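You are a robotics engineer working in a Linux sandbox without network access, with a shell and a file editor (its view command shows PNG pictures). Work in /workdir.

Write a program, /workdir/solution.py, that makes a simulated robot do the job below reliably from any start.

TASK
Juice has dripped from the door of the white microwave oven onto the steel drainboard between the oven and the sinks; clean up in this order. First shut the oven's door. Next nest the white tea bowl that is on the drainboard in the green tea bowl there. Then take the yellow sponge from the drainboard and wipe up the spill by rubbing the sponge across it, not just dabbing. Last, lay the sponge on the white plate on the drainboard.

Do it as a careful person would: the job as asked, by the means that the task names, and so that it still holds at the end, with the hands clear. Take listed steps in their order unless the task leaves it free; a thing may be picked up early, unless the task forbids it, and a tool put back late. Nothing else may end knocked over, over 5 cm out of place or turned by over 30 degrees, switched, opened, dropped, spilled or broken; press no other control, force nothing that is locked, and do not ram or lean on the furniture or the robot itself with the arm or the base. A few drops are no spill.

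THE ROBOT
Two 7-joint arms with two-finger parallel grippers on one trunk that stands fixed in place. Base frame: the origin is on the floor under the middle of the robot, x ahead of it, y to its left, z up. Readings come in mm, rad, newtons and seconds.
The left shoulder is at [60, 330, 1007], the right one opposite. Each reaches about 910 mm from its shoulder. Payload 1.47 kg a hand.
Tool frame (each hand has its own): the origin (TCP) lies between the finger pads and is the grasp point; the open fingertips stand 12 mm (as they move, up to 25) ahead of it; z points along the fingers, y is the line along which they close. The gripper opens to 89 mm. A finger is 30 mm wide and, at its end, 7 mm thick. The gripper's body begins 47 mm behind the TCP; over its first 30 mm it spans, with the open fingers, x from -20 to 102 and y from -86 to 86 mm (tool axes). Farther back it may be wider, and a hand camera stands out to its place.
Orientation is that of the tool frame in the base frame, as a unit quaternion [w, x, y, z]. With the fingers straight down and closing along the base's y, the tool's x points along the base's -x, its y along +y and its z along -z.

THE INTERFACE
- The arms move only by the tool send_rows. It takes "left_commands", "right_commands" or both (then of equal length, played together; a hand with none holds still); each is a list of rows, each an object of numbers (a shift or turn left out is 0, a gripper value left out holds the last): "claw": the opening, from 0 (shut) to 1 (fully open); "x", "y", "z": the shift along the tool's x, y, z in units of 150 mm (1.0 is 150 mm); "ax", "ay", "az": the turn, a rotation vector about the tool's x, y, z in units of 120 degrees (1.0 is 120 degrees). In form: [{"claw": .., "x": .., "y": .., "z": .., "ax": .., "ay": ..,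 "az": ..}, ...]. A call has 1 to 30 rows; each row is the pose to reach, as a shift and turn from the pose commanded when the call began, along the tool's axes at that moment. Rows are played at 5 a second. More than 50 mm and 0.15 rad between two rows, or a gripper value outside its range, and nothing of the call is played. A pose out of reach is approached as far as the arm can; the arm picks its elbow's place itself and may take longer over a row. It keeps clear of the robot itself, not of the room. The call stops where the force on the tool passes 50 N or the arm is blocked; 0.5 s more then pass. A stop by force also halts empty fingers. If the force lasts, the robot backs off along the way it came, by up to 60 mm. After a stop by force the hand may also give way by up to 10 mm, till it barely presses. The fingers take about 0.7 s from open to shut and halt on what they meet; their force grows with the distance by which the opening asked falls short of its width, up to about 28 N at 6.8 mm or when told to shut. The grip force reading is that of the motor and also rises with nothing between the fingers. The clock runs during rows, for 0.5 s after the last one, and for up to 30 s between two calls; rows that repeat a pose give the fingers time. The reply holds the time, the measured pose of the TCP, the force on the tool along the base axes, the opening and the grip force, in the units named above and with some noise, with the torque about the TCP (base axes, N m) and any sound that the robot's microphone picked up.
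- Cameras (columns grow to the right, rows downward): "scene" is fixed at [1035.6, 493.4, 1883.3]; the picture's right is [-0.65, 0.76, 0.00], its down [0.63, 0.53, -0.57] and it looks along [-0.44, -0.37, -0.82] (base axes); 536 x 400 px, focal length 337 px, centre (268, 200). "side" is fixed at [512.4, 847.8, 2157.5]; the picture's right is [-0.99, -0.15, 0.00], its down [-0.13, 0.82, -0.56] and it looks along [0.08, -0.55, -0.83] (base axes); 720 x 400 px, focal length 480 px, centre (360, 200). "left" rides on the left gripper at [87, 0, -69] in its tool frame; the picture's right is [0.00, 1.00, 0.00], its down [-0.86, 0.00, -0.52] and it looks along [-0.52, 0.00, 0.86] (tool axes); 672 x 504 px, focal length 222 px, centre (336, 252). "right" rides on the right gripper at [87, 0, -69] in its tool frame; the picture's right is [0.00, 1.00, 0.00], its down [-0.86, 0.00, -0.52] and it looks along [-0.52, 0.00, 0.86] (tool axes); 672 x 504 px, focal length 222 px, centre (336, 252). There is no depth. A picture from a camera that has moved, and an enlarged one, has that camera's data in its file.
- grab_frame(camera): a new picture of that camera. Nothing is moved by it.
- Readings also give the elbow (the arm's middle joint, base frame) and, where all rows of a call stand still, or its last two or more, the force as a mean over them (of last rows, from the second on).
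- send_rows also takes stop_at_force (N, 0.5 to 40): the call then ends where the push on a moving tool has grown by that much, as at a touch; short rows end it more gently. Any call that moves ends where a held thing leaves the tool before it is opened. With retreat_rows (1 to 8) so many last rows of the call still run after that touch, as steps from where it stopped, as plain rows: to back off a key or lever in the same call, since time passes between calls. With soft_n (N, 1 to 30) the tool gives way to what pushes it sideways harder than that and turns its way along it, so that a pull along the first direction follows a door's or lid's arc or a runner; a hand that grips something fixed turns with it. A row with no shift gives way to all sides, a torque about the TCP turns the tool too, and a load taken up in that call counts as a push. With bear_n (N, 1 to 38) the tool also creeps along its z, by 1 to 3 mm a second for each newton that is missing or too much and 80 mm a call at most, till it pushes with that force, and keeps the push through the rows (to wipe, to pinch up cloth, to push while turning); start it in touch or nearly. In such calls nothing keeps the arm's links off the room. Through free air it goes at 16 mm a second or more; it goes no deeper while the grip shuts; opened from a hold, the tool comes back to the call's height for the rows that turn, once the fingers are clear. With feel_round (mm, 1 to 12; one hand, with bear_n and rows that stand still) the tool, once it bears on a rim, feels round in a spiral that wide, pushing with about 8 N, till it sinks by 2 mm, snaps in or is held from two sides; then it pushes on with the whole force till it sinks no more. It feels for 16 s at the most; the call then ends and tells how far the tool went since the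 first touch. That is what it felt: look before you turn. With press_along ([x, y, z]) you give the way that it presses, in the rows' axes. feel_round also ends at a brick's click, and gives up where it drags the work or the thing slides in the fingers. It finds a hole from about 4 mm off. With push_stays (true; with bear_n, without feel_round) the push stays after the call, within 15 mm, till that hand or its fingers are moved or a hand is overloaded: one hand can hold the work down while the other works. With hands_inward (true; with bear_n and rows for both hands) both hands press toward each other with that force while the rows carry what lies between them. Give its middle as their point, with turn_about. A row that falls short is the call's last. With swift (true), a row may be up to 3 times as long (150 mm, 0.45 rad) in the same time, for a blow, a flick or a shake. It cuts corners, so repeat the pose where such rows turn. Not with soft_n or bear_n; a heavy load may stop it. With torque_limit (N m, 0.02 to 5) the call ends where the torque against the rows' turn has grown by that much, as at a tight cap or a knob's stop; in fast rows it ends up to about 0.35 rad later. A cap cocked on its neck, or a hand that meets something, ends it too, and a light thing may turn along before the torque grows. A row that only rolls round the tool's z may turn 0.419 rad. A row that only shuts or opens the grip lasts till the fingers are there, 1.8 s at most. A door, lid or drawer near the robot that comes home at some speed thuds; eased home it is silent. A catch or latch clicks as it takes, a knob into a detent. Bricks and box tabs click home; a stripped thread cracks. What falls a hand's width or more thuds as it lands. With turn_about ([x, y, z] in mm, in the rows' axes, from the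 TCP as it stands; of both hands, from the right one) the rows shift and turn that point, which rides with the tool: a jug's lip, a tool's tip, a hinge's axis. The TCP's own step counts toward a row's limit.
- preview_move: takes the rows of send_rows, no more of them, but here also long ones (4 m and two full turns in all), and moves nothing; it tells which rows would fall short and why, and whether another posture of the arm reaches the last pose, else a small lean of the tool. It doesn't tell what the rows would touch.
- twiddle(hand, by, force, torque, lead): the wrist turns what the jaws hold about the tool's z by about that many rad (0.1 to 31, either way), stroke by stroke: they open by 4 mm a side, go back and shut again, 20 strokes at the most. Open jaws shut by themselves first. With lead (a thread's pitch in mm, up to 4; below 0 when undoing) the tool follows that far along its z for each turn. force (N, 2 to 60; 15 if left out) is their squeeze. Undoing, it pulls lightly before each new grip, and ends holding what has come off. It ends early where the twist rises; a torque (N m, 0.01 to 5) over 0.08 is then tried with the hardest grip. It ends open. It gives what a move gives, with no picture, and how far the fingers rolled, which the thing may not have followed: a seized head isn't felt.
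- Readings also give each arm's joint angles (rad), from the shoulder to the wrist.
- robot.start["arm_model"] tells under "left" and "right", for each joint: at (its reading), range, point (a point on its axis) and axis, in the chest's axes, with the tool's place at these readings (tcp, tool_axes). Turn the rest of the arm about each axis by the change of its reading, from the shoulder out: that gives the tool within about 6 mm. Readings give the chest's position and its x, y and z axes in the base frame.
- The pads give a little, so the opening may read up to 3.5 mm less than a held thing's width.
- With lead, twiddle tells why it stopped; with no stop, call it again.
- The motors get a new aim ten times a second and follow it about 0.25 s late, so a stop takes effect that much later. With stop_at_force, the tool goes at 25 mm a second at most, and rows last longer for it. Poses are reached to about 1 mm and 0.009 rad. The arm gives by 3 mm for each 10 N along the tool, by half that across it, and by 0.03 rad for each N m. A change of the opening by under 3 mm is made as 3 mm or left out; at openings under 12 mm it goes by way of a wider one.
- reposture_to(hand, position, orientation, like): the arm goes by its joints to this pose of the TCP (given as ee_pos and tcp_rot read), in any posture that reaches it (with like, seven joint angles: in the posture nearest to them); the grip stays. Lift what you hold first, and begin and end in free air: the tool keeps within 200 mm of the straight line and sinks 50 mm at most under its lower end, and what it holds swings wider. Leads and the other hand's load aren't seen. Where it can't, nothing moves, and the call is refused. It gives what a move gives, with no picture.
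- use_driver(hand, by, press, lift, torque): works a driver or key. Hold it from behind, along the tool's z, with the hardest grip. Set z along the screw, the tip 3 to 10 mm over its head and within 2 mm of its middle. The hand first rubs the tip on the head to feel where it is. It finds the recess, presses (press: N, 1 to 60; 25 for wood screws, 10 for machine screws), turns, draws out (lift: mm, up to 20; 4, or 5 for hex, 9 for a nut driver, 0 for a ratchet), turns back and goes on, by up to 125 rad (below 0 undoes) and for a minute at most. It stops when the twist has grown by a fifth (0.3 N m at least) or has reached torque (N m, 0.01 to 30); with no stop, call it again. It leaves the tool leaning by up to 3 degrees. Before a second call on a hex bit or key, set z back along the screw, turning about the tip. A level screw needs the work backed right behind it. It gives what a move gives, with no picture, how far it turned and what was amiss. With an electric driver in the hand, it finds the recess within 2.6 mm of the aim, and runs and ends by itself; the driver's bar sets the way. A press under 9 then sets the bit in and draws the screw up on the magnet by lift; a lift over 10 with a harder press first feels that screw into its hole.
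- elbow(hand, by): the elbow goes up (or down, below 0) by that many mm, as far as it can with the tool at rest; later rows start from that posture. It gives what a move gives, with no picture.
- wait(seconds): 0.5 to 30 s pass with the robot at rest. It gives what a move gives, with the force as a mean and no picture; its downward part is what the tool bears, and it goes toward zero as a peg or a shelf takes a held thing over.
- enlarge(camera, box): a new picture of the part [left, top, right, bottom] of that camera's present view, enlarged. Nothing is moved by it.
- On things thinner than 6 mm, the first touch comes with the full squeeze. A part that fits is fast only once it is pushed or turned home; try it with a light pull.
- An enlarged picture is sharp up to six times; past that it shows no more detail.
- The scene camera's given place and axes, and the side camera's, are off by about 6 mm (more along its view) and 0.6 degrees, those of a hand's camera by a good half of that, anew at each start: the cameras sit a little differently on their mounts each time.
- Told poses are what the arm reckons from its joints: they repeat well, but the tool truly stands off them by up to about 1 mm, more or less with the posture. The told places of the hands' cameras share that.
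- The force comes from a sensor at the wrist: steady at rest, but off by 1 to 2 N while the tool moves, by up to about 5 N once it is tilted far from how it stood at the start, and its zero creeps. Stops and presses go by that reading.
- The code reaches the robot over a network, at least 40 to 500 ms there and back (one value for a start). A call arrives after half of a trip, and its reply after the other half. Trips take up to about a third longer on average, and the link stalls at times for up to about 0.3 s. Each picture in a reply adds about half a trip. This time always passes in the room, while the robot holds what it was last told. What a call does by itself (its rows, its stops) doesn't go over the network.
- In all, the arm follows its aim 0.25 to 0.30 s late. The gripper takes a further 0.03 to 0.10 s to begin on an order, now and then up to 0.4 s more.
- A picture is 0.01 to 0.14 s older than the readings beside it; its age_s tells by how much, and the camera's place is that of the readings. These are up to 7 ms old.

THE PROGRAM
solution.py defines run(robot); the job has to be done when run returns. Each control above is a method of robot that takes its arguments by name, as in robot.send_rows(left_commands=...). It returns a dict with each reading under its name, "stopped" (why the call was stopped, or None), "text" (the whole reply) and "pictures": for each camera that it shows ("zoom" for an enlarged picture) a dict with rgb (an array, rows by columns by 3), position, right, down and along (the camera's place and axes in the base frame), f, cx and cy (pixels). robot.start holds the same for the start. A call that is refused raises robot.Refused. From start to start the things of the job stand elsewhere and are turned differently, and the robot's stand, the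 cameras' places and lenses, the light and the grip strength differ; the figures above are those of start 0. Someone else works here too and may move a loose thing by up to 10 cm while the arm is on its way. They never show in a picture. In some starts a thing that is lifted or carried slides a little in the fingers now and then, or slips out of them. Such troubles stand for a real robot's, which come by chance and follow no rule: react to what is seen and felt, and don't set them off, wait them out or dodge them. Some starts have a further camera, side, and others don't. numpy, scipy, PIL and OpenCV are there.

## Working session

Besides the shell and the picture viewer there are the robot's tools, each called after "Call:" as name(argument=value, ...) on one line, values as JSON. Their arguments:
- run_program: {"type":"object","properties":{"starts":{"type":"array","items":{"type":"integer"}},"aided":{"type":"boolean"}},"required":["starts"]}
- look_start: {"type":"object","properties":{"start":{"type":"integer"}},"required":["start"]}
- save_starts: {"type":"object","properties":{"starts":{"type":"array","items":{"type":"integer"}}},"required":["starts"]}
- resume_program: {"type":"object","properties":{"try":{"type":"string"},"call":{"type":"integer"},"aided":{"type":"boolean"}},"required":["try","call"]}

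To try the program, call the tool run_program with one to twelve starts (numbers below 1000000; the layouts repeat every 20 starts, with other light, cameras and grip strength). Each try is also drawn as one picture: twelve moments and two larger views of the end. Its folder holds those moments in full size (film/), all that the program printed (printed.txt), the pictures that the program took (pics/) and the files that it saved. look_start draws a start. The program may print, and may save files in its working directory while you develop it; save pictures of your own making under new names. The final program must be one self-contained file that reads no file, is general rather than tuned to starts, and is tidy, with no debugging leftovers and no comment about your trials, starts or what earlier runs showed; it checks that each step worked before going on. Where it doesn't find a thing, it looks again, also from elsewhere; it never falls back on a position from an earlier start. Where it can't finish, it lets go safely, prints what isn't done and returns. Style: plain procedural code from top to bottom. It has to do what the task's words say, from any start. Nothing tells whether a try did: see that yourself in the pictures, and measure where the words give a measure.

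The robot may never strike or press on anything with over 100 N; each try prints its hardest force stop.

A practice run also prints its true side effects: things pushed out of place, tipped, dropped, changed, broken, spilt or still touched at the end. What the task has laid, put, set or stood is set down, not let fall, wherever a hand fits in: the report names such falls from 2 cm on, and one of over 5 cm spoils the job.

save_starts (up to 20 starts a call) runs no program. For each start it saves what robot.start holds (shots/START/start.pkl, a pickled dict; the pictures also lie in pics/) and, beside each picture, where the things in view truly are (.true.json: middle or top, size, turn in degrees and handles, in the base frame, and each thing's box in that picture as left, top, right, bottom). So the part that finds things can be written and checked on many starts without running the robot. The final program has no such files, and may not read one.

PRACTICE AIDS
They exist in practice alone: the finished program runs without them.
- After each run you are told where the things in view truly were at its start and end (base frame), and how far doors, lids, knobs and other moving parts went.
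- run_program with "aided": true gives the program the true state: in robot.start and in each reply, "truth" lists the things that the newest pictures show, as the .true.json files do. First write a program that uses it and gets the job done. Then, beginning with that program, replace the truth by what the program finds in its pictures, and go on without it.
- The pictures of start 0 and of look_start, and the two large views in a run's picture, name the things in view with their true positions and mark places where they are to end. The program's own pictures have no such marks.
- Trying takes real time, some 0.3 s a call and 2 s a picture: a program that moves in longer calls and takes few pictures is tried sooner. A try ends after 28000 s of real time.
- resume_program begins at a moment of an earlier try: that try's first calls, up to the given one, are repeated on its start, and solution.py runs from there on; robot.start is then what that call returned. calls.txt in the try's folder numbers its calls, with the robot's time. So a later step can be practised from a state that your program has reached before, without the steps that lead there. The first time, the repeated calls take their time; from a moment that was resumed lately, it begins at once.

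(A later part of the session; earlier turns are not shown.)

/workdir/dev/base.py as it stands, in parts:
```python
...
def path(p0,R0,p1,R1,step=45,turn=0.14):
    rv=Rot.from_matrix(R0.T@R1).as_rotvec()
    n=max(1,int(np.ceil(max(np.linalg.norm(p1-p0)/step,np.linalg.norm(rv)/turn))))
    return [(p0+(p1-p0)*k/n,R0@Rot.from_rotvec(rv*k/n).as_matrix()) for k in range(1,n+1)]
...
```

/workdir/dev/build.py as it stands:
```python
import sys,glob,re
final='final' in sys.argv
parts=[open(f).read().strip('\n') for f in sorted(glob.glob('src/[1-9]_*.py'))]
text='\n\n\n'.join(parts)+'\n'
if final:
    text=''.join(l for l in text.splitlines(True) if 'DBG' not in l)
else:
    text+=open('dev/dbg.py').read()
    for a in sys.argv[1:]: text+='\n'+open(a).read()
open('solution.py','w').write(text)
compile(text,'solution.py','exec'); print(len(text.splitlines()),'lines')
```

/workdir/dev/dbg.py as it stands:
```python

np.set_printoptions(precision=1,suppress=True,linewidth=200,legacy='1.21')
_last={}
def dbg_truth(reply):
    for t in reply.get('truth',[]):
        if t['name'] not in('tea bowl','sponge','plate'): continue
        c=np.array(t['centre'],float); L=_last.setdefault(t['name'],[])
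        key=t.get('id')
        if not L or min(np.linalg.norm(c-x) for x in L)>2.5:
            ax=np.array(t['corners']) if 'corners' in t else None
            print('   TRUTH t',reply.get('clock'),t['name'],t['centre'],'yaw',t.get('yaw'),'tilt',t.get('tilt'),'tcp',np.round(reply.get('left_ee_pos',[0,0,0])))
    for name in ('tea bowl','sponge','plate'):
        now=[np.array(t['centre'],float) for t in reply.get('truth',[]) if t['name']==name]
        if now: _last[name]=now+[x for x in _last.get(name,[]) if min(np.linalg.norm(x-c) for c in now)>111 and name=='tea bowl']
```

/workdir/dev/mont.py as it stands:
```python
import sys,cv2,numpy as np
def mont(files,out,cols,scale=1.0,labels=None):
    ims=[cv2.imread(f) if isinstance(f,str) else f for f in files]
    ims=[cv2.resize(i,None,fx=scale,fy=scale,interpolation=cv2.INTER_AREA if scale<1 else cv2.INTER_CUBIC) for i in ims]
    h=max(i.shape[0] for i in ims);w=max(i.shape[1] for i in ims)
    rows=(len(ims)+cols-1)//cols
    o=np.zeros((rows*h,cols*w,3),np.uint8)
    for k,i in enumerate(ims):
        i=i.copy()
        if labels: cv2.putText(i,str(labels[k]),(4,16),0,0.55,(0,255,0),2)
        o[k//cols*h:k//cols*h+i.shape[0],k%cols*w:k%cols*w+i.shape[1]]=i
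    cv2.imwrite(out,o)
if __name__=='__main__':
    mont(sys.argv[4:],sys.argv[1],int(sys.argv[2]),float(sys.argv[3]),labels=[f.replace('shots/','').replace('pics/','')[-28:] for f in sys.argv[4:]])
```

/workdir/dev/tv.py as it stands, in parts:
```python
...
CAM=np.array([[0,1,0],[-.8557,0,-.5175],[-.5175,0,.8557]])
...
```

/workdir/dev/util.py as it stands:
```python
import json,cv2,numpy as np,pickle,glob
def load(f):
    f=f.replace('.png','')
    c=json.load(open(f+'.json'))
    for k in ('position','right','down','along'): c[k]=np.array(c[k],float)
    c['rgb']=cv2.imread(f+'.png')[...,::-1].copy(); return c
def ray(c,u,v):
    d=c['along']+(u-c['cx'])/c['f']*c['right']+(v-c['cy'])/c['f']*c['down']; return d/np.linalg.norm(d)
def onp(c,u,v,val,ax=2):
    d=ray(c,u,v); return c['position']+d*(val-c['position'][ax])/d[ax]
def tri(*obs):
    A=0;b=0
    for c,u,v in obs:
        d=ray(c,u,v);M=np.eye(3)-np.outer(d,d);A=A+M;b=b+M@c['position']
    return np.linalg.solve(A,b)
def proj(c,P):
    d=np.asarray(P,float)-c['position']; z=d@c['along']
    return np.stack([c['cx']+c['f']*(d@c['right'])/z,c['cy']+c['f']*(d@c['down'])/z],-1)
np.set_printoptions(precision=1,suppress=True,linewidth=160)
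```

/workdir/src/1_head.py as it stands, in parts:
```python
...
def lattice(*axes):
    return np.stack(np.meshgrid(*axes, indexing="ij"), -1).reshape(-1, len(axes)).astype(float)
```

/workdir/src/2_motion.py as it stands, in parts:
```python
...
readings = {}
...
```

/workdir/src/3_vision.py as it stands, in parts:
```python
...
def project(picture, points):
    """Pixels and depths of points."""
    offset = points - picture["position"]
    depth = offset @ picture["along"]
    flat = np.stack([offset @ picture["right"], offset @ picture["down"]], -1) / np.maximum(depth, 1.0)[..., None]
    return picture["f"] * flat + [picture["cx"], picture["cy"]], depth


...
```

View /workdir/runs/010_start0/film.png

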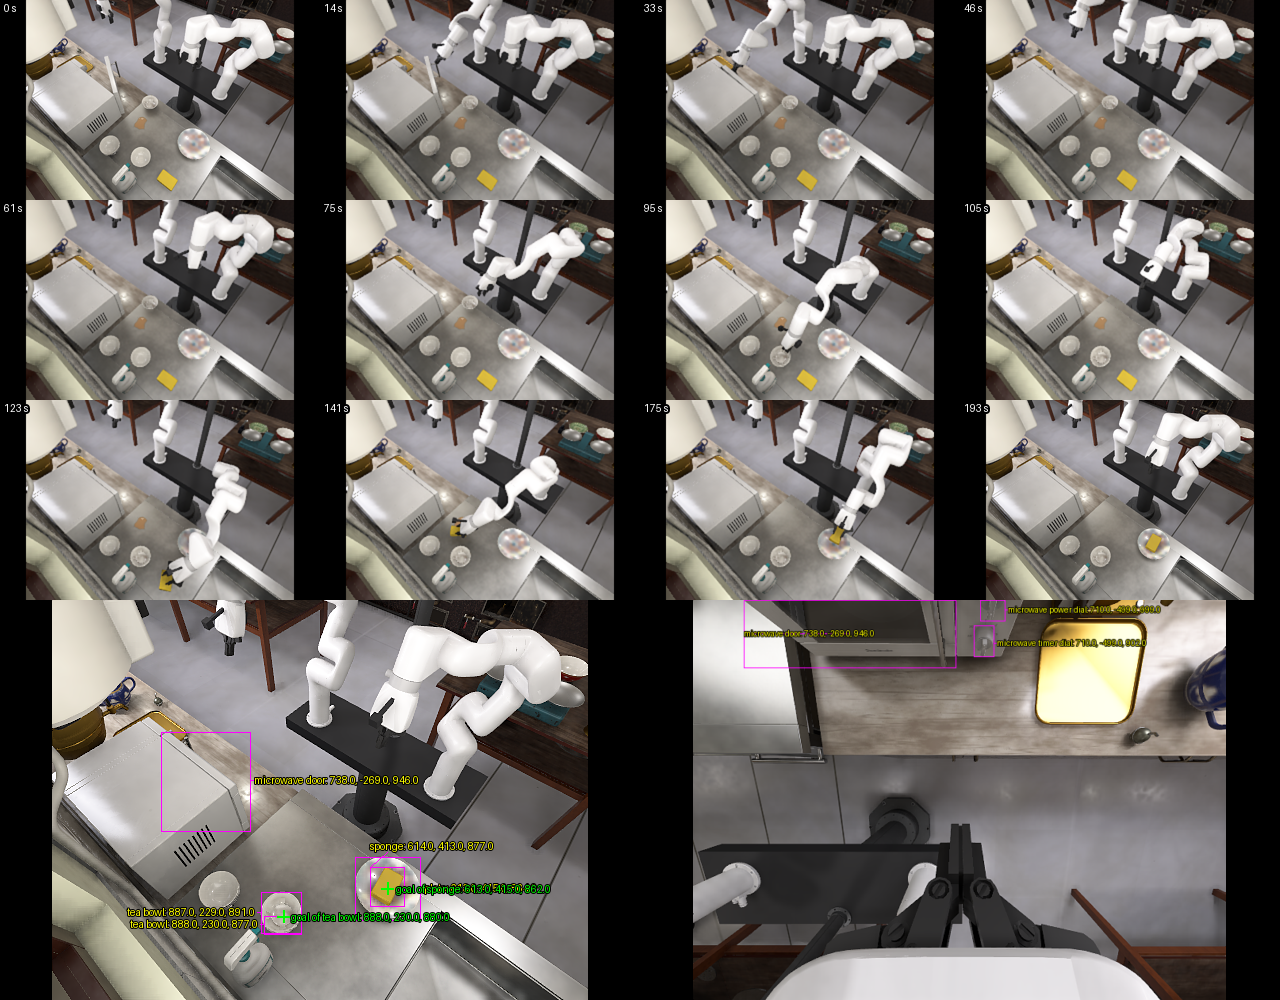

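```bash
cd /workdir; grep -v "TRUTH\|survey" runs/010_start0/printed.txt | head -62 | cut -c1-230
```

```text
DBG oven [(array([722.5, -96.3,   0. ,  29.9,  -3.1]), 0.91)]
DBG door [ 676.7 -376.7 1057.3] -0.0 False [2.5]
DBG door [ 678.1 -376.8 1057.5] 0.1 False [2.5]
DBG door [ 680.8 -376.5 1057.4] -0.0 False [2.5]
DBG door [ 682.  -376.8 1057.5] -0.0 False [2.5]
DBG door [ 683.9 -376.5 1057.5] 2.1 False [2.4]
DBG door [ 685.2 -376.7 1057.5] 6.0 False [2.1]
DBG door [ 685.6 -376.5 1057.5] 8.4 False [2.0]
DBG door [ 686.8 -376.8 1057.5] 12.1 False [1.8]
DBG door [ 687.4 -376.5 1057.5] 14.2 False [1.7]
DBG door [ 690.3 -376.6 1057.4] 11.8 False [1.1]
DBG door [ 693.  -376.6 1057.5] 10.9 True [0.6]
DBG door [ 693.9 -376.6 1057.5] 12.6 True [0.3]
DBG door [ 694.  -376.6 1057.5] 12.2 True [0.3]
DBG door [ 694.5 -376.6 1057.4] 14.4 True [0.2]
DBG oven [(array([723. , -95.9,   0. ,   0.2,  -3.1]), 0.92)]
DBG rim 97.0 [610.4 410.7 877.4] 0.82
DBG rim 55.5 [567.8  17.4 907. ] 0.88
DBG rim 55.5 [880.6 226.5 902.2] 0.79
DBG rim 55.5 [952.   48.5 925.9] 0.77
DBG shades [-0.0, 0.16, -0.02]
DBG sponge [875.4 414.2 867.4  93.8   0.    0. ] 2.09 [36, 36]
DBG rim 55.5 [571.2  19.  903. ] 0.81
DBG rim 55.5 [570.3  18.9 903. ] 0.9
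DBG held [567.2  22.6 913.1   0.6  -0.3] 0.99 in tool [ -1.7 -45.7  29.6] nominal [  0.  -50.1  27.5] 4.7 [([568.0, 20.0, 888.0], 0), ([888.0, 230.0, 877.0], 0), ([960.0, 50.0, 901.0], 0), ([960.0, 50.0, 889.0], 0), ([960.0, 49.0,
DBG carry 0 [616. 105. 929.] [711. 162. 929.]
DBG held [764.3 149.  918.4  -0.2   0.1] 0.97 in tool [ -1.6 -45.4  30.2] nominal [  0.  -50.1  27.5] 4.7 [([766.0, 147.0, 894.0], 1), ([888.0, 230.0, 877.0], 0), ([960.0, 50.0, 901.0], 0), ([960.0, 50.0, 889.0], 0), ([960.0, 49.0
DBG rim 55.5 [882.5 230.3 903. ] 0.8
DBG held [882.2 230.2 966.    0.2   0.3] 0.99 in tool [ -1.4 -45.8  29.8] nominal [  0.  -50.1  27.5] 4.7 [([885.0, 228.0, 940.0], 1), ([888.0, 230.0, 877.0], 0), ([960.0, 50.0, 901.0], 0), ([960.0, 50.0, 889.0], 0), ([960.0, 49.0
DBG rim 55.5 [884.6 231.2 903. ] 0.93
DBG over 2.2726505171962983
DBG inside [831.3 235.7 930.8] [831.1 236.4 930.5] [-0.4  0.2 -0.6]
DBG nested (array([883.6, 231.5, 912.8,  -2. ,  -4.4]), 0.7720620307554881)
DBG nested (array([883. , 231.2, 914.7,   1.3,  -3.4]), 0.8665390368575329)
DBG true [([887.0, 229.0, 891.0], 3), ([888.0, 230.0, 877.0], 0), ([960.0, 50.0, 901.0], 0), ([960.0, 50.0, 889.0], 0), ([960.0, 49.0, 877.0], 0)]
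DBG rim 97.0 [610.3 410.7 876.5] 0.85
DBG rim 55.5 [882.9 225.9 913.2] 0.86
DBG rim 55.5 [951.2  48.8 924.9] 0.77
DBG rim 55.5 [858.7 406.3 884.3] 0.59
DBG shades [0.01, -0.01]
DBG sponge [873.7 413.7 867.4  92.6   0.    0. ] 2.02 [36, 36]
DBG take [873.7 413.7 867.4] 92.6024126918488 -108.6634177308407 35
DBG turn (11.25, (array([873.7, 413.7, 884.9]), 41.73646645684332), (array([873.7, 413.7, 884.9]), -29.99542601316765))
DBG sponge [879.9 415.4 867.5  93.7   0.   -0. ] 0.55 [24]
DBG turn (11.25, (array([879.9, 415.4, 885. ]), 42.33549137799667), (array([879.9, 415.4, 885. ]), -30.447494152052435))
DBG take [879.9 415.4 867.5] 20.943998612972123 12.0 40
DBG sponge [881.3 413.7 867.5  23.8  -0.   -0. ] 0.53 [36]
DBG carry 0 [717. 269. 905.] [772. 108. 905.]
DBG rub [[648.9   9.6 857. ]
 [774.1 105.2 857. ]] -52.62140440129565 [ 1.5 -0.3  4.2] [-0.8  1.1  6.9]
DBG rubbed [-2.6 -1.5  5.8] 8.1
DBG carry 0 [775. 100. 905.] [778.  88. 905.]
DBG rub [[650.8  31.7 857. ]
 [779.6  84.1 857. ]] -67.86741530856749 [0.7 0.1 4.8] [-0.4  0.4  6.6]
DBG rubbed [-2.2 -0.6  5.9] 7.8
DBG carry 0 [675. 104. 918.] [571. 117. 918.]
DBG residue 0 0.009053095179838513
DBG carry 0 [566. 260. 933.] [562. 404. 933.]
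DBG rim 97.0 [611.2 411.6 878. ] 0.92
DBG stopped stopped in row 10 (left hand): the force on the tool changed by as much as was asked; the commanded pose now lies on the row's line, as far along as the tool got [608.1 410.9 903. ] [-0.1  0.3  1.6]
DBG laid [ 0.7 -0.2  9.1] [-0.1  0.3  1.6]
DBG rim 97.0 [610.6 410.4 877.3] 0.82
```

```bash
cd /workdir; cat >> dev/dbg.py <<'E'
import builtins
def print(*a,**k):
    with open('log.txt','a') as f: builtins.print('%6.1f'%readings.get('clock',0),*a,file=f)
    if not str(a[0]).lstrip().startswith(('DBG','TRUTH')): builtins.print(*a,**k)
E
python3 dev/build.py
```

```text
1114 lines
```

Call:
run_program(starts=[41,42,43,44,45,46,47,48], aided=true)

```text
start 41: the program ran to its end; ended at 234 s after 119 calls; force stops 0; side effects: none; picture: runs/011_start41/film.png
truly, at the start (base frame, mm): microwave door middle [650.0, -303.0, 946.0], turned to 30.0 degrees (shut 0.0, open 100.0); tea bowl middle [705.0, 185.0, 877.0], turned 169.0 degrees; tea bowl middle [886.0, 190.0, 877.0], turned 2.0 degrees; sponge middle [880.0, 370.0, 868.0]; plate middle [593.0, 388.0, 864.0], turned -95.0 degrees; microwave power dial middle [710.0, -549.0, 999.0], turned to 180.0 degrees (shut 0.0, open 180.0); microwave timer dial middle [710.0, -549.0, 902.0], turned to 0.0 degrees (shut 0.0, open 300.0)
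truly, at the end (base frame, mm): microwave door middle [738.0, -319.0, 946.0], turned to -0.0 degrees (shut 0.0, open 100.0); tea bowl middle [884.0, 190.0, 890.0], turned 173.0 degrees; tea bowl middle [886.0, 190.0, 877.0], turned 2.0 degrees; sponge middle [591.0, 387.0, 877.0]; plate middle [593.0, 388.0, 864.0], turned -95.0 degrees; microwave power dial middle [710.0, -549.0, 999.0], turned to 180.0 degrees (shut 0.0, open 180.0)
truly, parts that move: microwave door turns from 0 (shut) to 100 (open) degrees: 30 at the start, -0 to 30 on the way, -0 at the end; microwave power dial turns from 0 (shut) to 180 (open) degrees: 180 at the start, 180 to 180 on the way, 180 at the end; microwave timer dial turns from 0 (shut) to 300 (open) degrees: 0 at the start, 0 to 0 on the way, 0 at the end; microwave turntable turns from 0 (shut) to 90 (open) degrees: 0 at the start, 0 to 0 on the way, 0 at the end; samovar switch turns from 0 (shut) to 90 (open) degrees: 0 at the start, 0 to 0 on the way, 0 at the end; samovar tap key turns from 0 (shut) to 90 (open) degrees: 0 at the start, 0 to 0 on the way, 0 at the end; glasswasher start button slides from 0 (shut) to 2 (open) mm: -0 at the start, -0 to -0 on the way, -0 at the end; glasswasher program dial turns from 0 (shut) to 240 (open) degrees: 0 at the start, 0 to 0 on the way, 0 at the end

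start 42: the program ran to its end; ended at 66 s after 35 calls; force stops 0; side effects: none; picture: runs/011_start42/film.png
truly, at the start (base frame, mm): microwave door middle [650.0, -353.0, 946.0], turned to 30.0 degrees (shut 0.0, open 100.0); tea bowl middle [539.0, -65.0, 877.0], turned -173.0 degrees; tea bowl middle [830.0, 110.0, 877.0], turned -102.0 degrees; sponge middle [880.0, 320.0, 868.0]; plate middle [679.0, 356.0, 864.0], turned 4.0 degrees; microwave power dial middle [710.0, -599.0, 999.0], turned to 180.0 degrees (shut 0.0, open 180.0)
truly, at the end (base frame, mm): microwave door middle [738.0, -369.0, 946.0], turned to -0.0 degrees (shut 0.0, open 100.0); tea bowl middle [539.0, -65.0, 877.0], turned -173.0 degrees; tea bowl middle [830.0, 110.0, 877.0], turned -102.0 degrees; sponge middle [880.0, 320.0, 868.0]; plate middle [679.0, 356.0, 864.0], turned 4.0 degrees; glasswasher start button middle [522.0, -10.0, 641.0], slid to -0.0 (shut 0.0, open 2.0); glasswasher program dial middle [513.0, 250.0, 647.0], turned to 0.0 degrees (shut 0.0, open 240.0); microwave power dial middle [710.0, -599.0, 999.0], turned to 180.0 degrees (shut 0.0, open 180.0)
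truly, parts that move: microwave door turns from 0 (shut) to 100 (open) degrees: 30 at the start, -0 to 30 on the way, -0 at the end; microwave power dial turns from 0 (shut) to 180 (open) degrees: 180 at the start, 180 to 180 on the way, 180 at the end; microwave timer dial turns from 0 (shut) to 300 (open) degrees: 0 at the start, 0 to 0 on the way, 0 at the end; microwave turntable turns from 0 (shut) to 90 (open) degrees: 0 at the start, 0 to 0 on the way, 0 at the end; samovar switch turns from 0 (shut) to 90 (open) degrees: 0 at the start, 0 to 0 on the way, 0 at the end; samovar tap key turns from 0 (shut) to 90 (open) degrees: 0 at the start, 0 to 0 on the way, 0 at the end; glasswasher start button slides from 0 (shut) to 2 (open) mm: -0 at the start, -0 to -0 on the way, -0 at the end; glasswasher program dial turns from 0 (shut) to 240 (open) degrees: 0 at the start, 0 to 0 on the way, 0 at the end
Not done: nest

start 43: the program ran to its end; ended at 84 s after 53 calls; force stops 0; side effects: used piala is still touched; picture: runs/011_start43/film.png
truly, at the start (base frame, mm): microwave door middle [650.0, -403.0, 946.0], turned to 30.0 degrees (shut 0.0, open 100.0); tea bowl middle [582.0, -114.0, 877.0], turned 83.0 degrees; tea bowl middle [780.0, 96.0, 877.0], turned -125.0 degrees; sponge middle [880.0, 270.0, 868.0]; plate middle [623.0, 329.0, 864.0], turned -35.0 degrees; microwave power dial middle [710.0, -649.0, 999.0], turned to 180.0 degrees (shut 0.0, open 180.0)
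truly, at the end (base frame, mm): microwave door middle [738.0, -419.0, 946.0], turned to -0.0 degrees (shut 0.0, open 100.0); tea bowl middle [710.0, -26.0, 896.0], turned 93.0 degrees; tea bowl middle [780.0, 96.0, 877.0], turned -125.0 degrees; sponge middle [880.0, 270.0, 868.0]; plate middle [623.0, 329.0, 864.0], turned -35.0 degrees; tea bowl middle [960.0, -100.0, 901.0], turned 58.0 degrees; tea bowl middle [960.0, -100.0, 889.0], turned 59.0 degrees; tea bowl middle [960.0, -101.0, 877.0], turned -157.0 degrees; spray bottle trigger middle [993.0, 120.0, 1075.0], turned to -0.0 degrees (shut 0.0, open 20.0); spray bottle middle [1030.0, 120.0, 985.0], turned 0.0 degrees; microwave power dial middle [710.0, -649.0, 999.0], turned to 180.0 degrees (shut 0.0, open 180.0)
truly, parts that move: microwave door turns from 0 (shut) to 100 (open) degrees: 30 at the start, -0 to 30 on the way, -0 at the end; microwave power dial turns from 0 (shut) to 180 (open) degrees: 180 at the start, 180 to 180 on the way, 180 at the end; water heater switch turns from 0 (shut) to 90 (open) degrees: 0 at the start, 0 to 0 on the way, 0 at the end; microwave timer dial turns from 0 (shut) to 300 (open) degrees: 0 at the start, 0 to 0 on the way, 0 at the end; microwave turntable turns from 0 (shut) to 90 (open) degrees: 0 at the start, 0 to 0 on the way, 0 at the end; samovar switch turns from 0 (shut) to 90 (open) degrees: 0 at the start, 0 to 0 on the way, 0 at the end; samovar tap key turns from 0 (shut) to 90 (open) degrees: 0 at the start, 0 to 0 on the way, 0 at the end; glasswasher start button slides from 0 (shut) to 2 (open) mm: -0 at the start, -0 to -0 on the way, -0 at the end
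Not done: nest

start 44: the program ran to its end; ended at 211 s after 112 calls; force stops 0; side effects: none; picture: runs/011_start44/film.png
truly, at the start (base frame, mm): microwave door middle [650.0, -303.0, 946.0], turned to 30.0 degrees (shut 0.0, open 100.0); tea bowl middle [570.0, -10.0, 877.0], turned 40.0 degrees; tea bowl middle [830.0, 160.0, 877.0], turned -102.0 degrees; sponge middle [880.0, 370.0, 868.0]; plate middle [617.0, 459.0, 864.0], turned -1.0 degrees; microwave power dial middle [710.0, -549.0, 999.0], turned to 180.0 degrees (shut 0.0, open 180.0); microwave timer dial middle [710.0, -549.0, 902.0], turned to 0.0 degrees (shut 0.0, open 300.0)
truly, at the end (base frame, mm): microwave door middle [738.0, -319.0, 946.0], turned to -0.0 degrees (shut 0.0, open 100.0); tea bowl middle [828.0, 161.0, 892.0], turned 57.0 degrees; tea bowl middle [830.0, 160.0, 877.0], turned -103.0 degrees; sponge middle [880.0, 370.0, 868.0]; plate middle [617.0, 459.0, 864.0], turned -1.0 degrees; microwave power dial middle [710.0, -549.0, 999.0], turned to 180.0 degrees (shut 0.0, open 180.0)
truly, parts that move: microwave door turns from 0 (shut) to 100 (open) degrees: 30 at the start, -0 to 30 on the way, -0 at the end; microwave power dial turns from 0 (shut) to 180 (open) degrees: 180 at the start, 180 to 180 on the way, 180 at the end; microwave timer dial turns from 0 (shut) to 300 (open) degrees: 0 at the start, 0 to 0 on the way, 0 at the end; microwave turntable turns from 0 (shut) to 90 (open) degrees: 0 at the start, 0 to 0 on the way, 0 at the end; samovar switch turns from 0 (shut) to 90 (open) degrees: 0 at the start, 0 to 0 on the way, 0 at the end; samovar tap key turns from 0 (shut) to 90 (open) degrees: 0 at the start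, 0 to 0 on the way, 0 at the end; glasswasher start button slides from 0 (shut) to 2 (open) mm: -0 at the start, -0 to -0 on the way, -0 at the end; glasswasher program dial turns from 0 (shut) to 240 (open) degrees: 0 at the start, 0 to 0 on the way, 0 at the end
Not done: the sponge could not be picked up

start 45: the program ran to its end; ended at 264 s after 117 calls; force stops 0; side effects: none; picture: runs/011_start45/film.png
truly, at the start (base frame, mm): microwave door middle [650.0, -353.0, 946.0], turned to 30.0 degrees (shut 0.0, open 100.0); tea bowl middle [661.0, 132.0, 877.0], turned -16.0 degrees; tea bowl middle [830.0, 110.0, 877.0], turned -102.0 degrees; sponge middle [880.0, 320.0, 868.0]; plate middle [635.0, 366.0, 864.0], turned 78.0 degrees; microwave power dial middle [710.0, -599.0, 999.0], turned to 180.0 degrees (shut 0.0, open 180.0); microwave timer dial middle [710.0, -599.0, 902.0], turned to 0.0 degrees (shut 0.0, open 300.0)
truly, at the end (base frame, mm): microwave door middle [738.0, -369.0, 946.0], turned to -0.0 degrees (shut 0.0, open 100.0); tea bowl middle [827.0, 110.0, 891.0], turned -18.0 degrees; tea bowl middle [830.0, 110.0, 877.0], turned -102.0 degrees; sponge middle [635.0, 365.0, 877.0]; plate middle [635.0, 366.0, 864.0], turned 78.0 degrees; microwave power dial middle [710.0, -599.0, 999.0], turned to 180.0 degrees (shut 0.0, open 180.0)
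truly, parts that move: microwave door turns from 0 (shut) to 100 (open) degrees: 30 at the start, -0 to 30 on the way, -0 at the end; microwave power dial turns from 0 (shut) to 180 (open) degrees: 180 at the start, 180 to 180 on the way, 180 at the end; microwave timer dial turns from 0 (shut) to 300 (open) degrees: 0 at the start, 0 to 0 on the way, 0 at the end; microwave turntable turns from 0 (shut) to 90 (open) degrees: 0 at the start, 0 to 0 on the way, 0 at the end; samovar switch turns from 0 (shut) to 90 (open) degrees: 0 at the start, 0 to 0 on the way, 0 at the end; samovar tap key turns from 0 (shut) to 90 (open) degrees: 0 at the start, 0 to 0 on the way, 0 at the end; glasswasher start button slides from 0 (shut) to 2 (open) mm: -0 at the start, -0 to -0 on the way, -0 at the end; spray bottle trigger turns from 0 (shut) to 20 (open) degrees: -0 at the start, -0 to -0 on the way, -0 at the end

start 46: the program ran to its end; ended at 297 s after 157 calls; force stops 0; side effects: none; picture: runs/011_start46/film.png
truly, at the start (base frame, mm): microwave door middle [650.0, -253.0, 946.0], turned to 30.0 degrees (shut 0.0, open 100.0); tea bowl middle [591.0, 155.0, 877.0], turned 111.0 degrees; tea bowl middle [807.0, 297.0, 877.0], turned -2.0 degrees; sponge middle [880.0, 420.0, 868.0]; plate middle [621.0, 423.0, 864.0], turned -91.0 degrees
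truly, at the end (base frame, mm): microwave door middle [738.0, -269.0, 946.0], turned to -0.0 degrees (shut 0.0, open 100.0); tea bowl middle [806.0, 297.0, 892.0], turned 124.0 degrees; tea bowl middle [807.0, 297.0, 877.0], turned -2.0 degrees; sponge middle [880.0, 420.0, 868.0]; plate middle [621.0, 423.0, 864.0], turned -91.0 degrees; microwave power dial middle [710.0, -499.0, 999.0], turned to 180.0 degrees (shut 0.0, open 180.0); microwave timer dial middle [710.0, -499.0, 902.0], turned to 0.0 degrees (shut 0.0, open 300.0)
truly, parts that move: microwave door turns from 0 (shut) to 100 (open) degrees: 30 at the start, 0 to 30 on the way, -0 at the end; microwave power dial turns from 0 (shut) to 180 (open) degrees: 180 at the start, 180 to 180 on the way, 180 at the end; microwave timer dial turns from 0 (shut) to 300 (open) degrees: 0 at the start, 0 to 0 on the way, 0 at the end; microwave turntable turns from 0 (shut) to 90 (open) degrees: 0 at the start, 0 to 0 on the way, 0 at the end; samovar switch turns from 0 (shut) to 90 (open) degrees: 0 at the start, 0 to 0 on the way, 0 at the end; samovar tap key turns from 0 (shut) to 90 (open) degrees: 0 at the start, 0 to 0 on the way, 0 at the end; glasswasher start button slides from 0 (shut) to 2 (open) mm: -0 at the start, -0 to -0 on the way, -0 at the end; glasswasher program dial turns from 0 (shut) to 240 (open) degrees: 0 at the start, 0 to 0 on the way, 0 at the end
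Not done: the sponge could not be picked up

start 47: the program ran to its end; ended at 68 s after 34 calls; force stops 0; side effects: none; picture: runs/011_start47/film.png
truly, at the start (base frame, mm): microwave door middle [650.0, -253.0, 946.0], turned to 30.0 degrees (shut 0.0, open 100.0); tea bowl middle [614.0, 175.0, 877.0], turned 76.0 degrees; tea bowl middle [893.0, 223.0, 877.0], turned -76.0 degrees; sponge middle [880.0, 420.0, 868.0]; plate middle [696.0, 468.0, 864.0], turned -172.0 degrees; microwave power dial middle [710.0, -499.0, 999.0], turned to 180.0 degrees (shut 0.0, open 180.0); samovar tap key middle [770.0, -780.0, 1053.0], turned to 0.0 degrees (shut 0.0, open 90.0); microwave timer dial middle [710.0, -499.0, 902.0], turned to 0.0 degrees (shut 0.0, open 300.0); filled tea ball middle [540.0, -930.0, 837.0], turned 180.0 degrees; samovar drip tray middle [690.0, -780.0, 811.0], turned -90.0 degrees; samovar switch middle [804.0, -713.0, 857.0], turned to 0.0 degrees (shut 0.0, open 90.0)
truly, at the end (base frame, mm): microwave door middle [738.0, -269.0, 946.0], turned to -0.0 degrees (shut 0.0, open 100.0); tea bowl middle [614.0, 175.0, 877.0], turned 76.0 degrees; tea bowl middle [893.0, 223.0, 877.0], turned -76.0 degrees; sponge middle [880.0, 420.0, 868.0]; plate middle [696.0, 468.0, 864.0], turned -172.0 degrees; microwave power dial middle [710.0, -499.0, 999.0], turned to 180.0 degrees (shut 0.0, open 180.0); microwave timer dial middle [710.0, -499.0, 902.0], turned to 0.0 degrees (shut 0.0, open 300.0)
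truly, parts that move: microwave door turns from 0 (shut) to 100 (open) degrees: 30 at the start, -0 to 30 on the way, -0 at the end; microwave power dial turns from 0 (shut) to 180 (open) degrees: 180 at the start, 180 to 180 on the way, 180 at the end; samovar tap key turns from 0 (shut) to 90 (open) degrees: 0 at the start, 0 to 0 on the way, 0 at the end; microwave timer dial turns from 0 (shut) to 300 (open) degrees: 0 at the start, 0 to 0 on the way, 0 at the end; samovar switch turns from 0 (shut) to 90 (open) degrees: 0 at the start, 0 to 0 on the way, 0 at the end; microwave turntable turns from 0 (shut) to 90 (open) degrees: 0 at the start, 0 to 0 on the way, 0 at the end; glasswasher start button slides from 0 (shut) to 2 (open) mm: -0 at the start, -0 to -0 on the way, -0 at the end
Not done: nest

start 48: the program ran to its end; ended at 69 s after 38 calls; force stops 0; side effects: none; picture: runs/011_start48/film.png
truly, at the start (base frame, mm): microwave door middle [650.0, -353.0, 946.0], turned to 30.0 degrees (shut 0.0, open 100.0); tea bowl middle [597.0, 80.0, 877.0], turned 47.0 degrees; tea bowl middle [799.0, 94.0, 877.0], turned 107.0 degrees; sponge middle [880.0, 320.0, 868.0]; plate middle [659.0, 351.0, 864.0], turned -152.0 degrees; microwave power dial middle [710.0, -599.0, 999.0], turned to 180.0 degrees (shut 0.0, open 180.0)
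truly, at the end (base frame, mm): microwave door middle [738.0, -369.0, 946.0], turned to -0.0 degrees (shut 0.0, open 100.0); tea bowl middle [592.0, 172.0, 877.0], turned 47.0 degrees; tea bowl middle [799.0, 94.0, 877.0], turned 107.0 degrees; sponge middle [880.0, 320.0, 868.0]; plate middle [659.0, 351.0, 864.0], turned -152.0 degrees; glasswasher program dial middle [513.0, 250.0, 647.0], turned to 0.0 degrees (shut 0.0, open 240.0); microwave power dial middle [710.0, -599.0, 999.0], turned to 180.0 degrees (shut 0.0, open 180.0)
truly, parts that move: microwave door turns from 0 (shut) to 100 (open) degrees: 30 at the start, 0 to 30 on the way, -0 at the end; microwave power dial turns from 0 (shut) to 180 (open) degrees: 180 at the start, 180 to 180 on the way, 180 at the end; microwave timer dial turns from 0 (shut) to 300 (open) degrees: 0 at the start, 0 to 0 on the way, 0 at the end; microwave turntable turns from 0 (shut) to 90 (open) degrees: 0 at the start, 0 to 0 on the way, 0 at the end; samovar switch turns from 0 (shut) to 90 (open) degrees: 0 at the start, 0 to 0 on the way, 0 at the end; samovar tap key turns from 0 (shut) to 90 (open) degrees: 0 at the start, 0 to 0 on the way, 0 at the end; glasswasher start button slides from 0 (shut) to 2 (open) mm: -0 at the start, -0 to -0 on the way, -0 at the end; glasswasher program dial turns from 0 (shut) to 240 (open) degrees: 0 at the start, 0 to 0 on the way, 0 at the end
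Not done: nest
```

```bash
cd /workdir; for n in 42 47 48 43; do echo == $n; grep -v "DBG door\|survey\|DBG oven" runs/011_start$n/log.txt | awk '$1>40' | cut -c1-170 | tail -9; done; for n in 44 46; do echo == $n; grep  "take\|turn\|DBG sponge" runs/011_start$n/log.txt | cut -c1-170 | sed -n 2,9p; done; ls runs/011_start42/pics/*.png runs/011_start47/pics/*.png runs/011_start48/pics/*.png runs/011_start43/pics/*.png | grep -v 000_ | tr '\n' ' ' | sed 's/runs.011_start//g;s/.pics//g'
```

```text
== 42
  57.9 DBG rim 97.0 [677.6 355.  888.3] 0.84
  57.9 DBG rim 55.5 [534.9 -62.8 913.2] 0.83
  57.9 DBG rim 55.5 [825.7 108.6 912.7] 0.75
  57.9 DBG rim 55.5 [953.7 -50.5 936.6] 0.72
  57.9 DBG rim 55.5 [868.5 312.1 889.2] 0.65
  57.9 DBG shades [-0.01, 0.16, -0.03]
  57.9 DBG sponge [888.6 321.5 867.6  93.6  -0.   -0. ] 2.79 [36, 36]
  64.3 DBG rim 55.5 [536.7 -69.1 903. ] 0.56
  65.8 Not done: nest
== 47
  61.5 DBG rim 97.0 [694.  466.2 873.8] 0.77
  61.5 DBG rim 55.5 [885.4 223.9 897.8] 0.9
  61.5 DBG rim 55.5 [949.9  54.  921.3] 0.9
  61.5 DBG rim 55.5 [611.7 176.4 896.2] 0.84
  61.5 DBG rim 55.5 [844.2 404.2 896.5] 0.57
  61.5 DBG shades [0.18, -0.04, 0.0, -0.06]
  67.4 Not done: nest
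== 48
  60.8 DBG rim 55.5 [797.7  95.5 906.6] 0.86
  60.8 DBG rim 55.5 [956.2 -46.3 930.7] 0.84
  60.8 DBG rim 55.5 [598.4  81.2 905.6] 0.84
  60.8 DBG rim 55.5 [656.4 478.4 916.7] 0.57
  60.8 DBG shades [0.17, -0.03, -0.01, 0.01]
  60.8 DBG sponge [884.4 321.  867.5  93.8  -0.   -0. ] 1.57 [36, 36]
  66.9 DBG rim 55.5 [594.1  77.2 903. ] 0.84
  68.6    TRUTH t 68.6 tea bowl [592.0, 172.0, 877.0] yaw 47.0 tilt 0 tcp [534. 105. 935.]
  68.6 Not done: nest
== 43
  75.2 DBG rim 55.5 [ 657.9 -123.2  903. ] 0.96
  76.8 DBG rim 55.5 [ 657.1 -123.   902.9] 0.9
  80.5    TRUTH t 80.5 tea bowl [657.0, -122.0, 877.0] yaw 85.0 tilt 1 tcp [612. -89. 910.]
  81.5    TRUTH t 81.5 tea bowl [656.0, -121.0, 889.0] yaw 84.0 tilt 0 tcp [612. -88. 924.]
  81.5 DBG held [ 656.9 -121.4  913.1    0.6   -0.7] 0.99 in tool [ -0.8 -48.6  30.9] nominal [  0.  -50.1  27.5] 5.2 [([656.0, -121.0, 889.0], 0), ([780.0, 96.0, 877.0],
  81.5 DBG carry 0 [636. -43. 930.] [661.   1. 930.]
  84.2    TRUTH t 84.2 tea bowl [710.0, -26.0, 896.0] yaw 93.0 tilt 1 tcp [661.   0. 930.]
  84.2 DBG held [710.6 -25.6 919.7  -0.5   0.2] 0.99 in tool [ -0.9 -48.1  30.8] nominal [  0.  -50.1  27.5] 5.2 [([710.0, -26.0, 896.0], 1), ([780.0, 96.0, 877.0], 0), (
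  84.2 Not done: nest
== 44
  88.3 DBG sponge [881.6 371.3 867.5  93.6   0.   -0. ] 1.24 [36, 36]
  88.3 DBG take [881.6 371.3 867.5] -86.36488507769033 -118.76537816803159 30
  88.3 DBG turn (11.25, (array([881.6, 371.3, 885.1]), -34.24440720849834), (array([881.6, 371.3, 885.1]), 39.99654852988564))
 100.5 DBG sponge [881.  371.4 867.5  93.6  -0.   -0. ] 1.37 [36, 36]
 100.5 DBG take [881.  371.4 867.5] -86.38996030488273 -118.31006235416203 30
 100.5 DBG turn (11.25, (array([881. , 371.4, 885.1]), -34.251054422698715), (array([881. , 371.4, 885.1]), 40.026757341669324))
 112.5 DBG sponge [881.7 371.  867.5  93.4   0.   -0. ] 1.46 [36, 36]
 112.5 DBG take [881.7 371.  867.5] -86.60859835857654 -119.39288245987166 30
== 46
 108.9 DBG sponge [880.8 425.  867.5  94.8   0.    0. ] 1.93 [26, 36]
 108.9 DBG take [880.8 425.  867.5] 94.77776484869685 -120.05146708321138 30
 108.9 DBG turn (9.75, (array([880.8, 425. , 884.9]), -24.311269098586063), (array([878. , 449.8, 884.9]), 37.510663006848134))
 129.2 DBG sponge [880.1 424.1 867.5  93.9   0.    0. ] 1.23 [28, 29]
 129.2 DBG take [880.1 424.1 867.5] 93.92715856685084 -117.49627273065016 30
 129.2 DBG turn (8.549318563274412, (array([880.1, 424.1, 885. ]), -24.763220886518397), (array([877.3, 449. , 885. ]), 37.85602020674311))
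 148.8 DBG sponge [880.2 424.6 867.5  94.2   0.    0. ] 1.67 [28, 32]
 148.8 DBG take [880.2 424.6 867.5] 94.22902582015709 -118.20653779254394 30
42/005_right.png 42/026_right.png 42/031_left.png 42/037_left.png 42/040_left.png 42/043_left.png 42/045_left.png 43/005_right.png 43/033_right.png 43/038_left.png 43/044_left.png 43/047_left.png 43/050_left.png 43/052_left.png 43/054_left.png 43/056_left.png 43/059_left.png 43/064_left.png 43/066_left.png 47/005_right.png 47/027_right.png 47/032_left.png 47/039_left.png 47/041_left.png 47/045_left.png 48/005_right.png 48/029_right.png 48/034_left.png 48/040_left.png 48/043_left.png 48/046_left.png 48/048_left.png 
```

```bash
cd /workdir; ls runs/011_start44/pics/*.png | sed -n 15,19p; grep -n "TRUTH" runs/011_start43/log.txt | sed -n 8,10p | cut -c1-140; python3 dev/mont.py dev/m1.png 3 0.66 runs/011_start48/pics/048_left.png runs/011_start43/pics/066_left.png $(ls runs/011_start44/pics/*.png | sed -n 17p) runs/011_start47/pics/045_left.png runs/011_start42/pics/031_left.png shots/3/pics/000_left.png
```

```text
runs/011_start44/pics/060_left.png
runs/011_start44/pics/063_left.png
runs/011_start44/pics/065_left.png
runs/011_start44/pics/068_left.png
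runs/011_start44/pics/070_left.png
35:  71.9    TRUTH t 71.9 tea bowl [960.0, -101.0, 877.0] yaw -157.0 tilt 0 tcp [530. -70. 935.]
37:  74.0    TRUTH t 74.0 tea bowl [659.0, -124.0, 877.0] yaw 84.0 tilt 0 tcp [571. -68. 974.]
41:  80.5    TRUTH t 80.5 tea bowl [657.0, -122.0, 877.0] yaw 85.0 tilt 1 tcp [612. -89. 910.]
```

View /workdir/dev/m1.png

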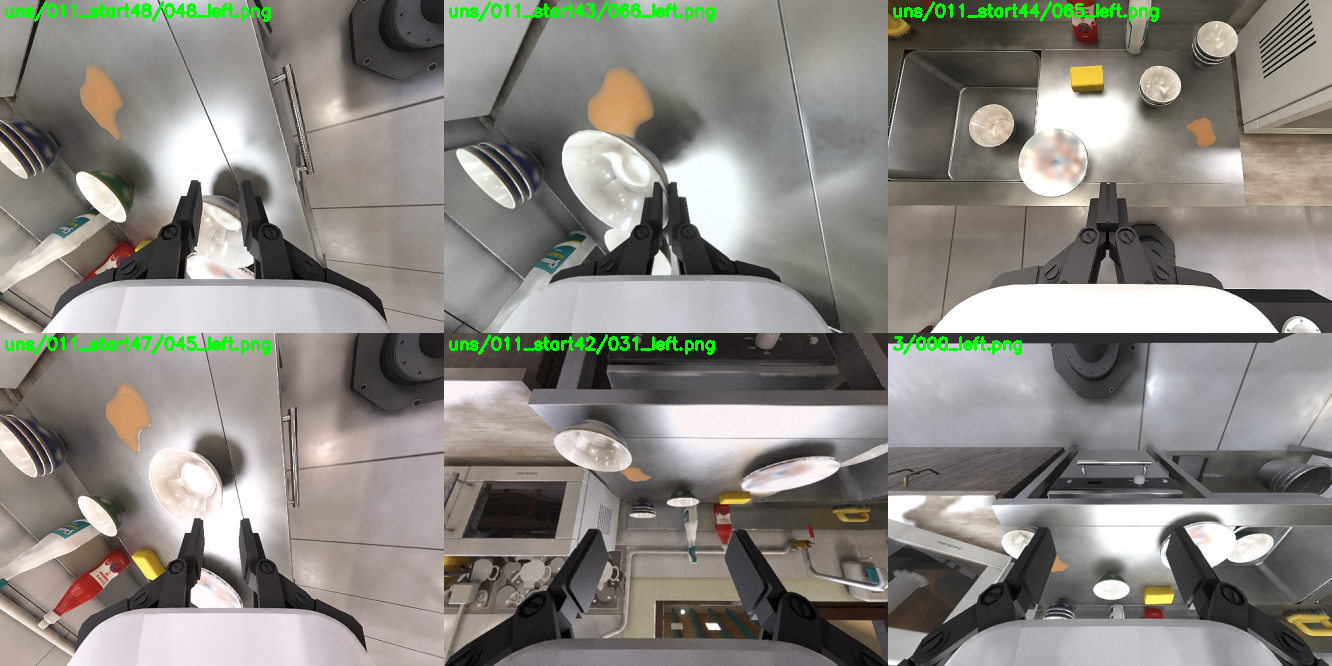

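```bash
cd /workdir; cat > dev/t.py <<'E'
import sys; sys.path.insert(0,'dev')
from tv import *
fs=['runs/011_start42/pics/031_left.png','runs/011_start47/pics/032_left.png','shots/3/pics/000_left.png']
ims=[]
for f in fs:
    c=util.load(f); C=np.array([c['right'],c['down'],c['along']]); R=C.T@CAM; p=c['position']-R@np.array([87,0,-69.])
    im=(255*(c['rgb'][...,::-1]/255.)**0.6).astype(np.uint8)[270:450,130:290]; im=cv2.resize(im,None,fx=2.6,fy=2.6,interpolation=cv2.INTER_CUBIC)
    for q in lattice([-15,15],[-44.5,-51.5],[12,-12]):
        u,v=(project(c,p+R@q)[0]-[130,270])*2.6; cv2.circle(im,(int(u),int(v)),2,(0,0,255),-1)
    ims.append(im); print(c['f'],R.T@R[:,0])
mont(ims,'dev/m1.png',3,1)
E
python3 dev/t.py
```

```text
222.2 [ 1. -0. -0.]
222.2 [1. 0. 0.]
222.2 [1. 0. 0.]
```

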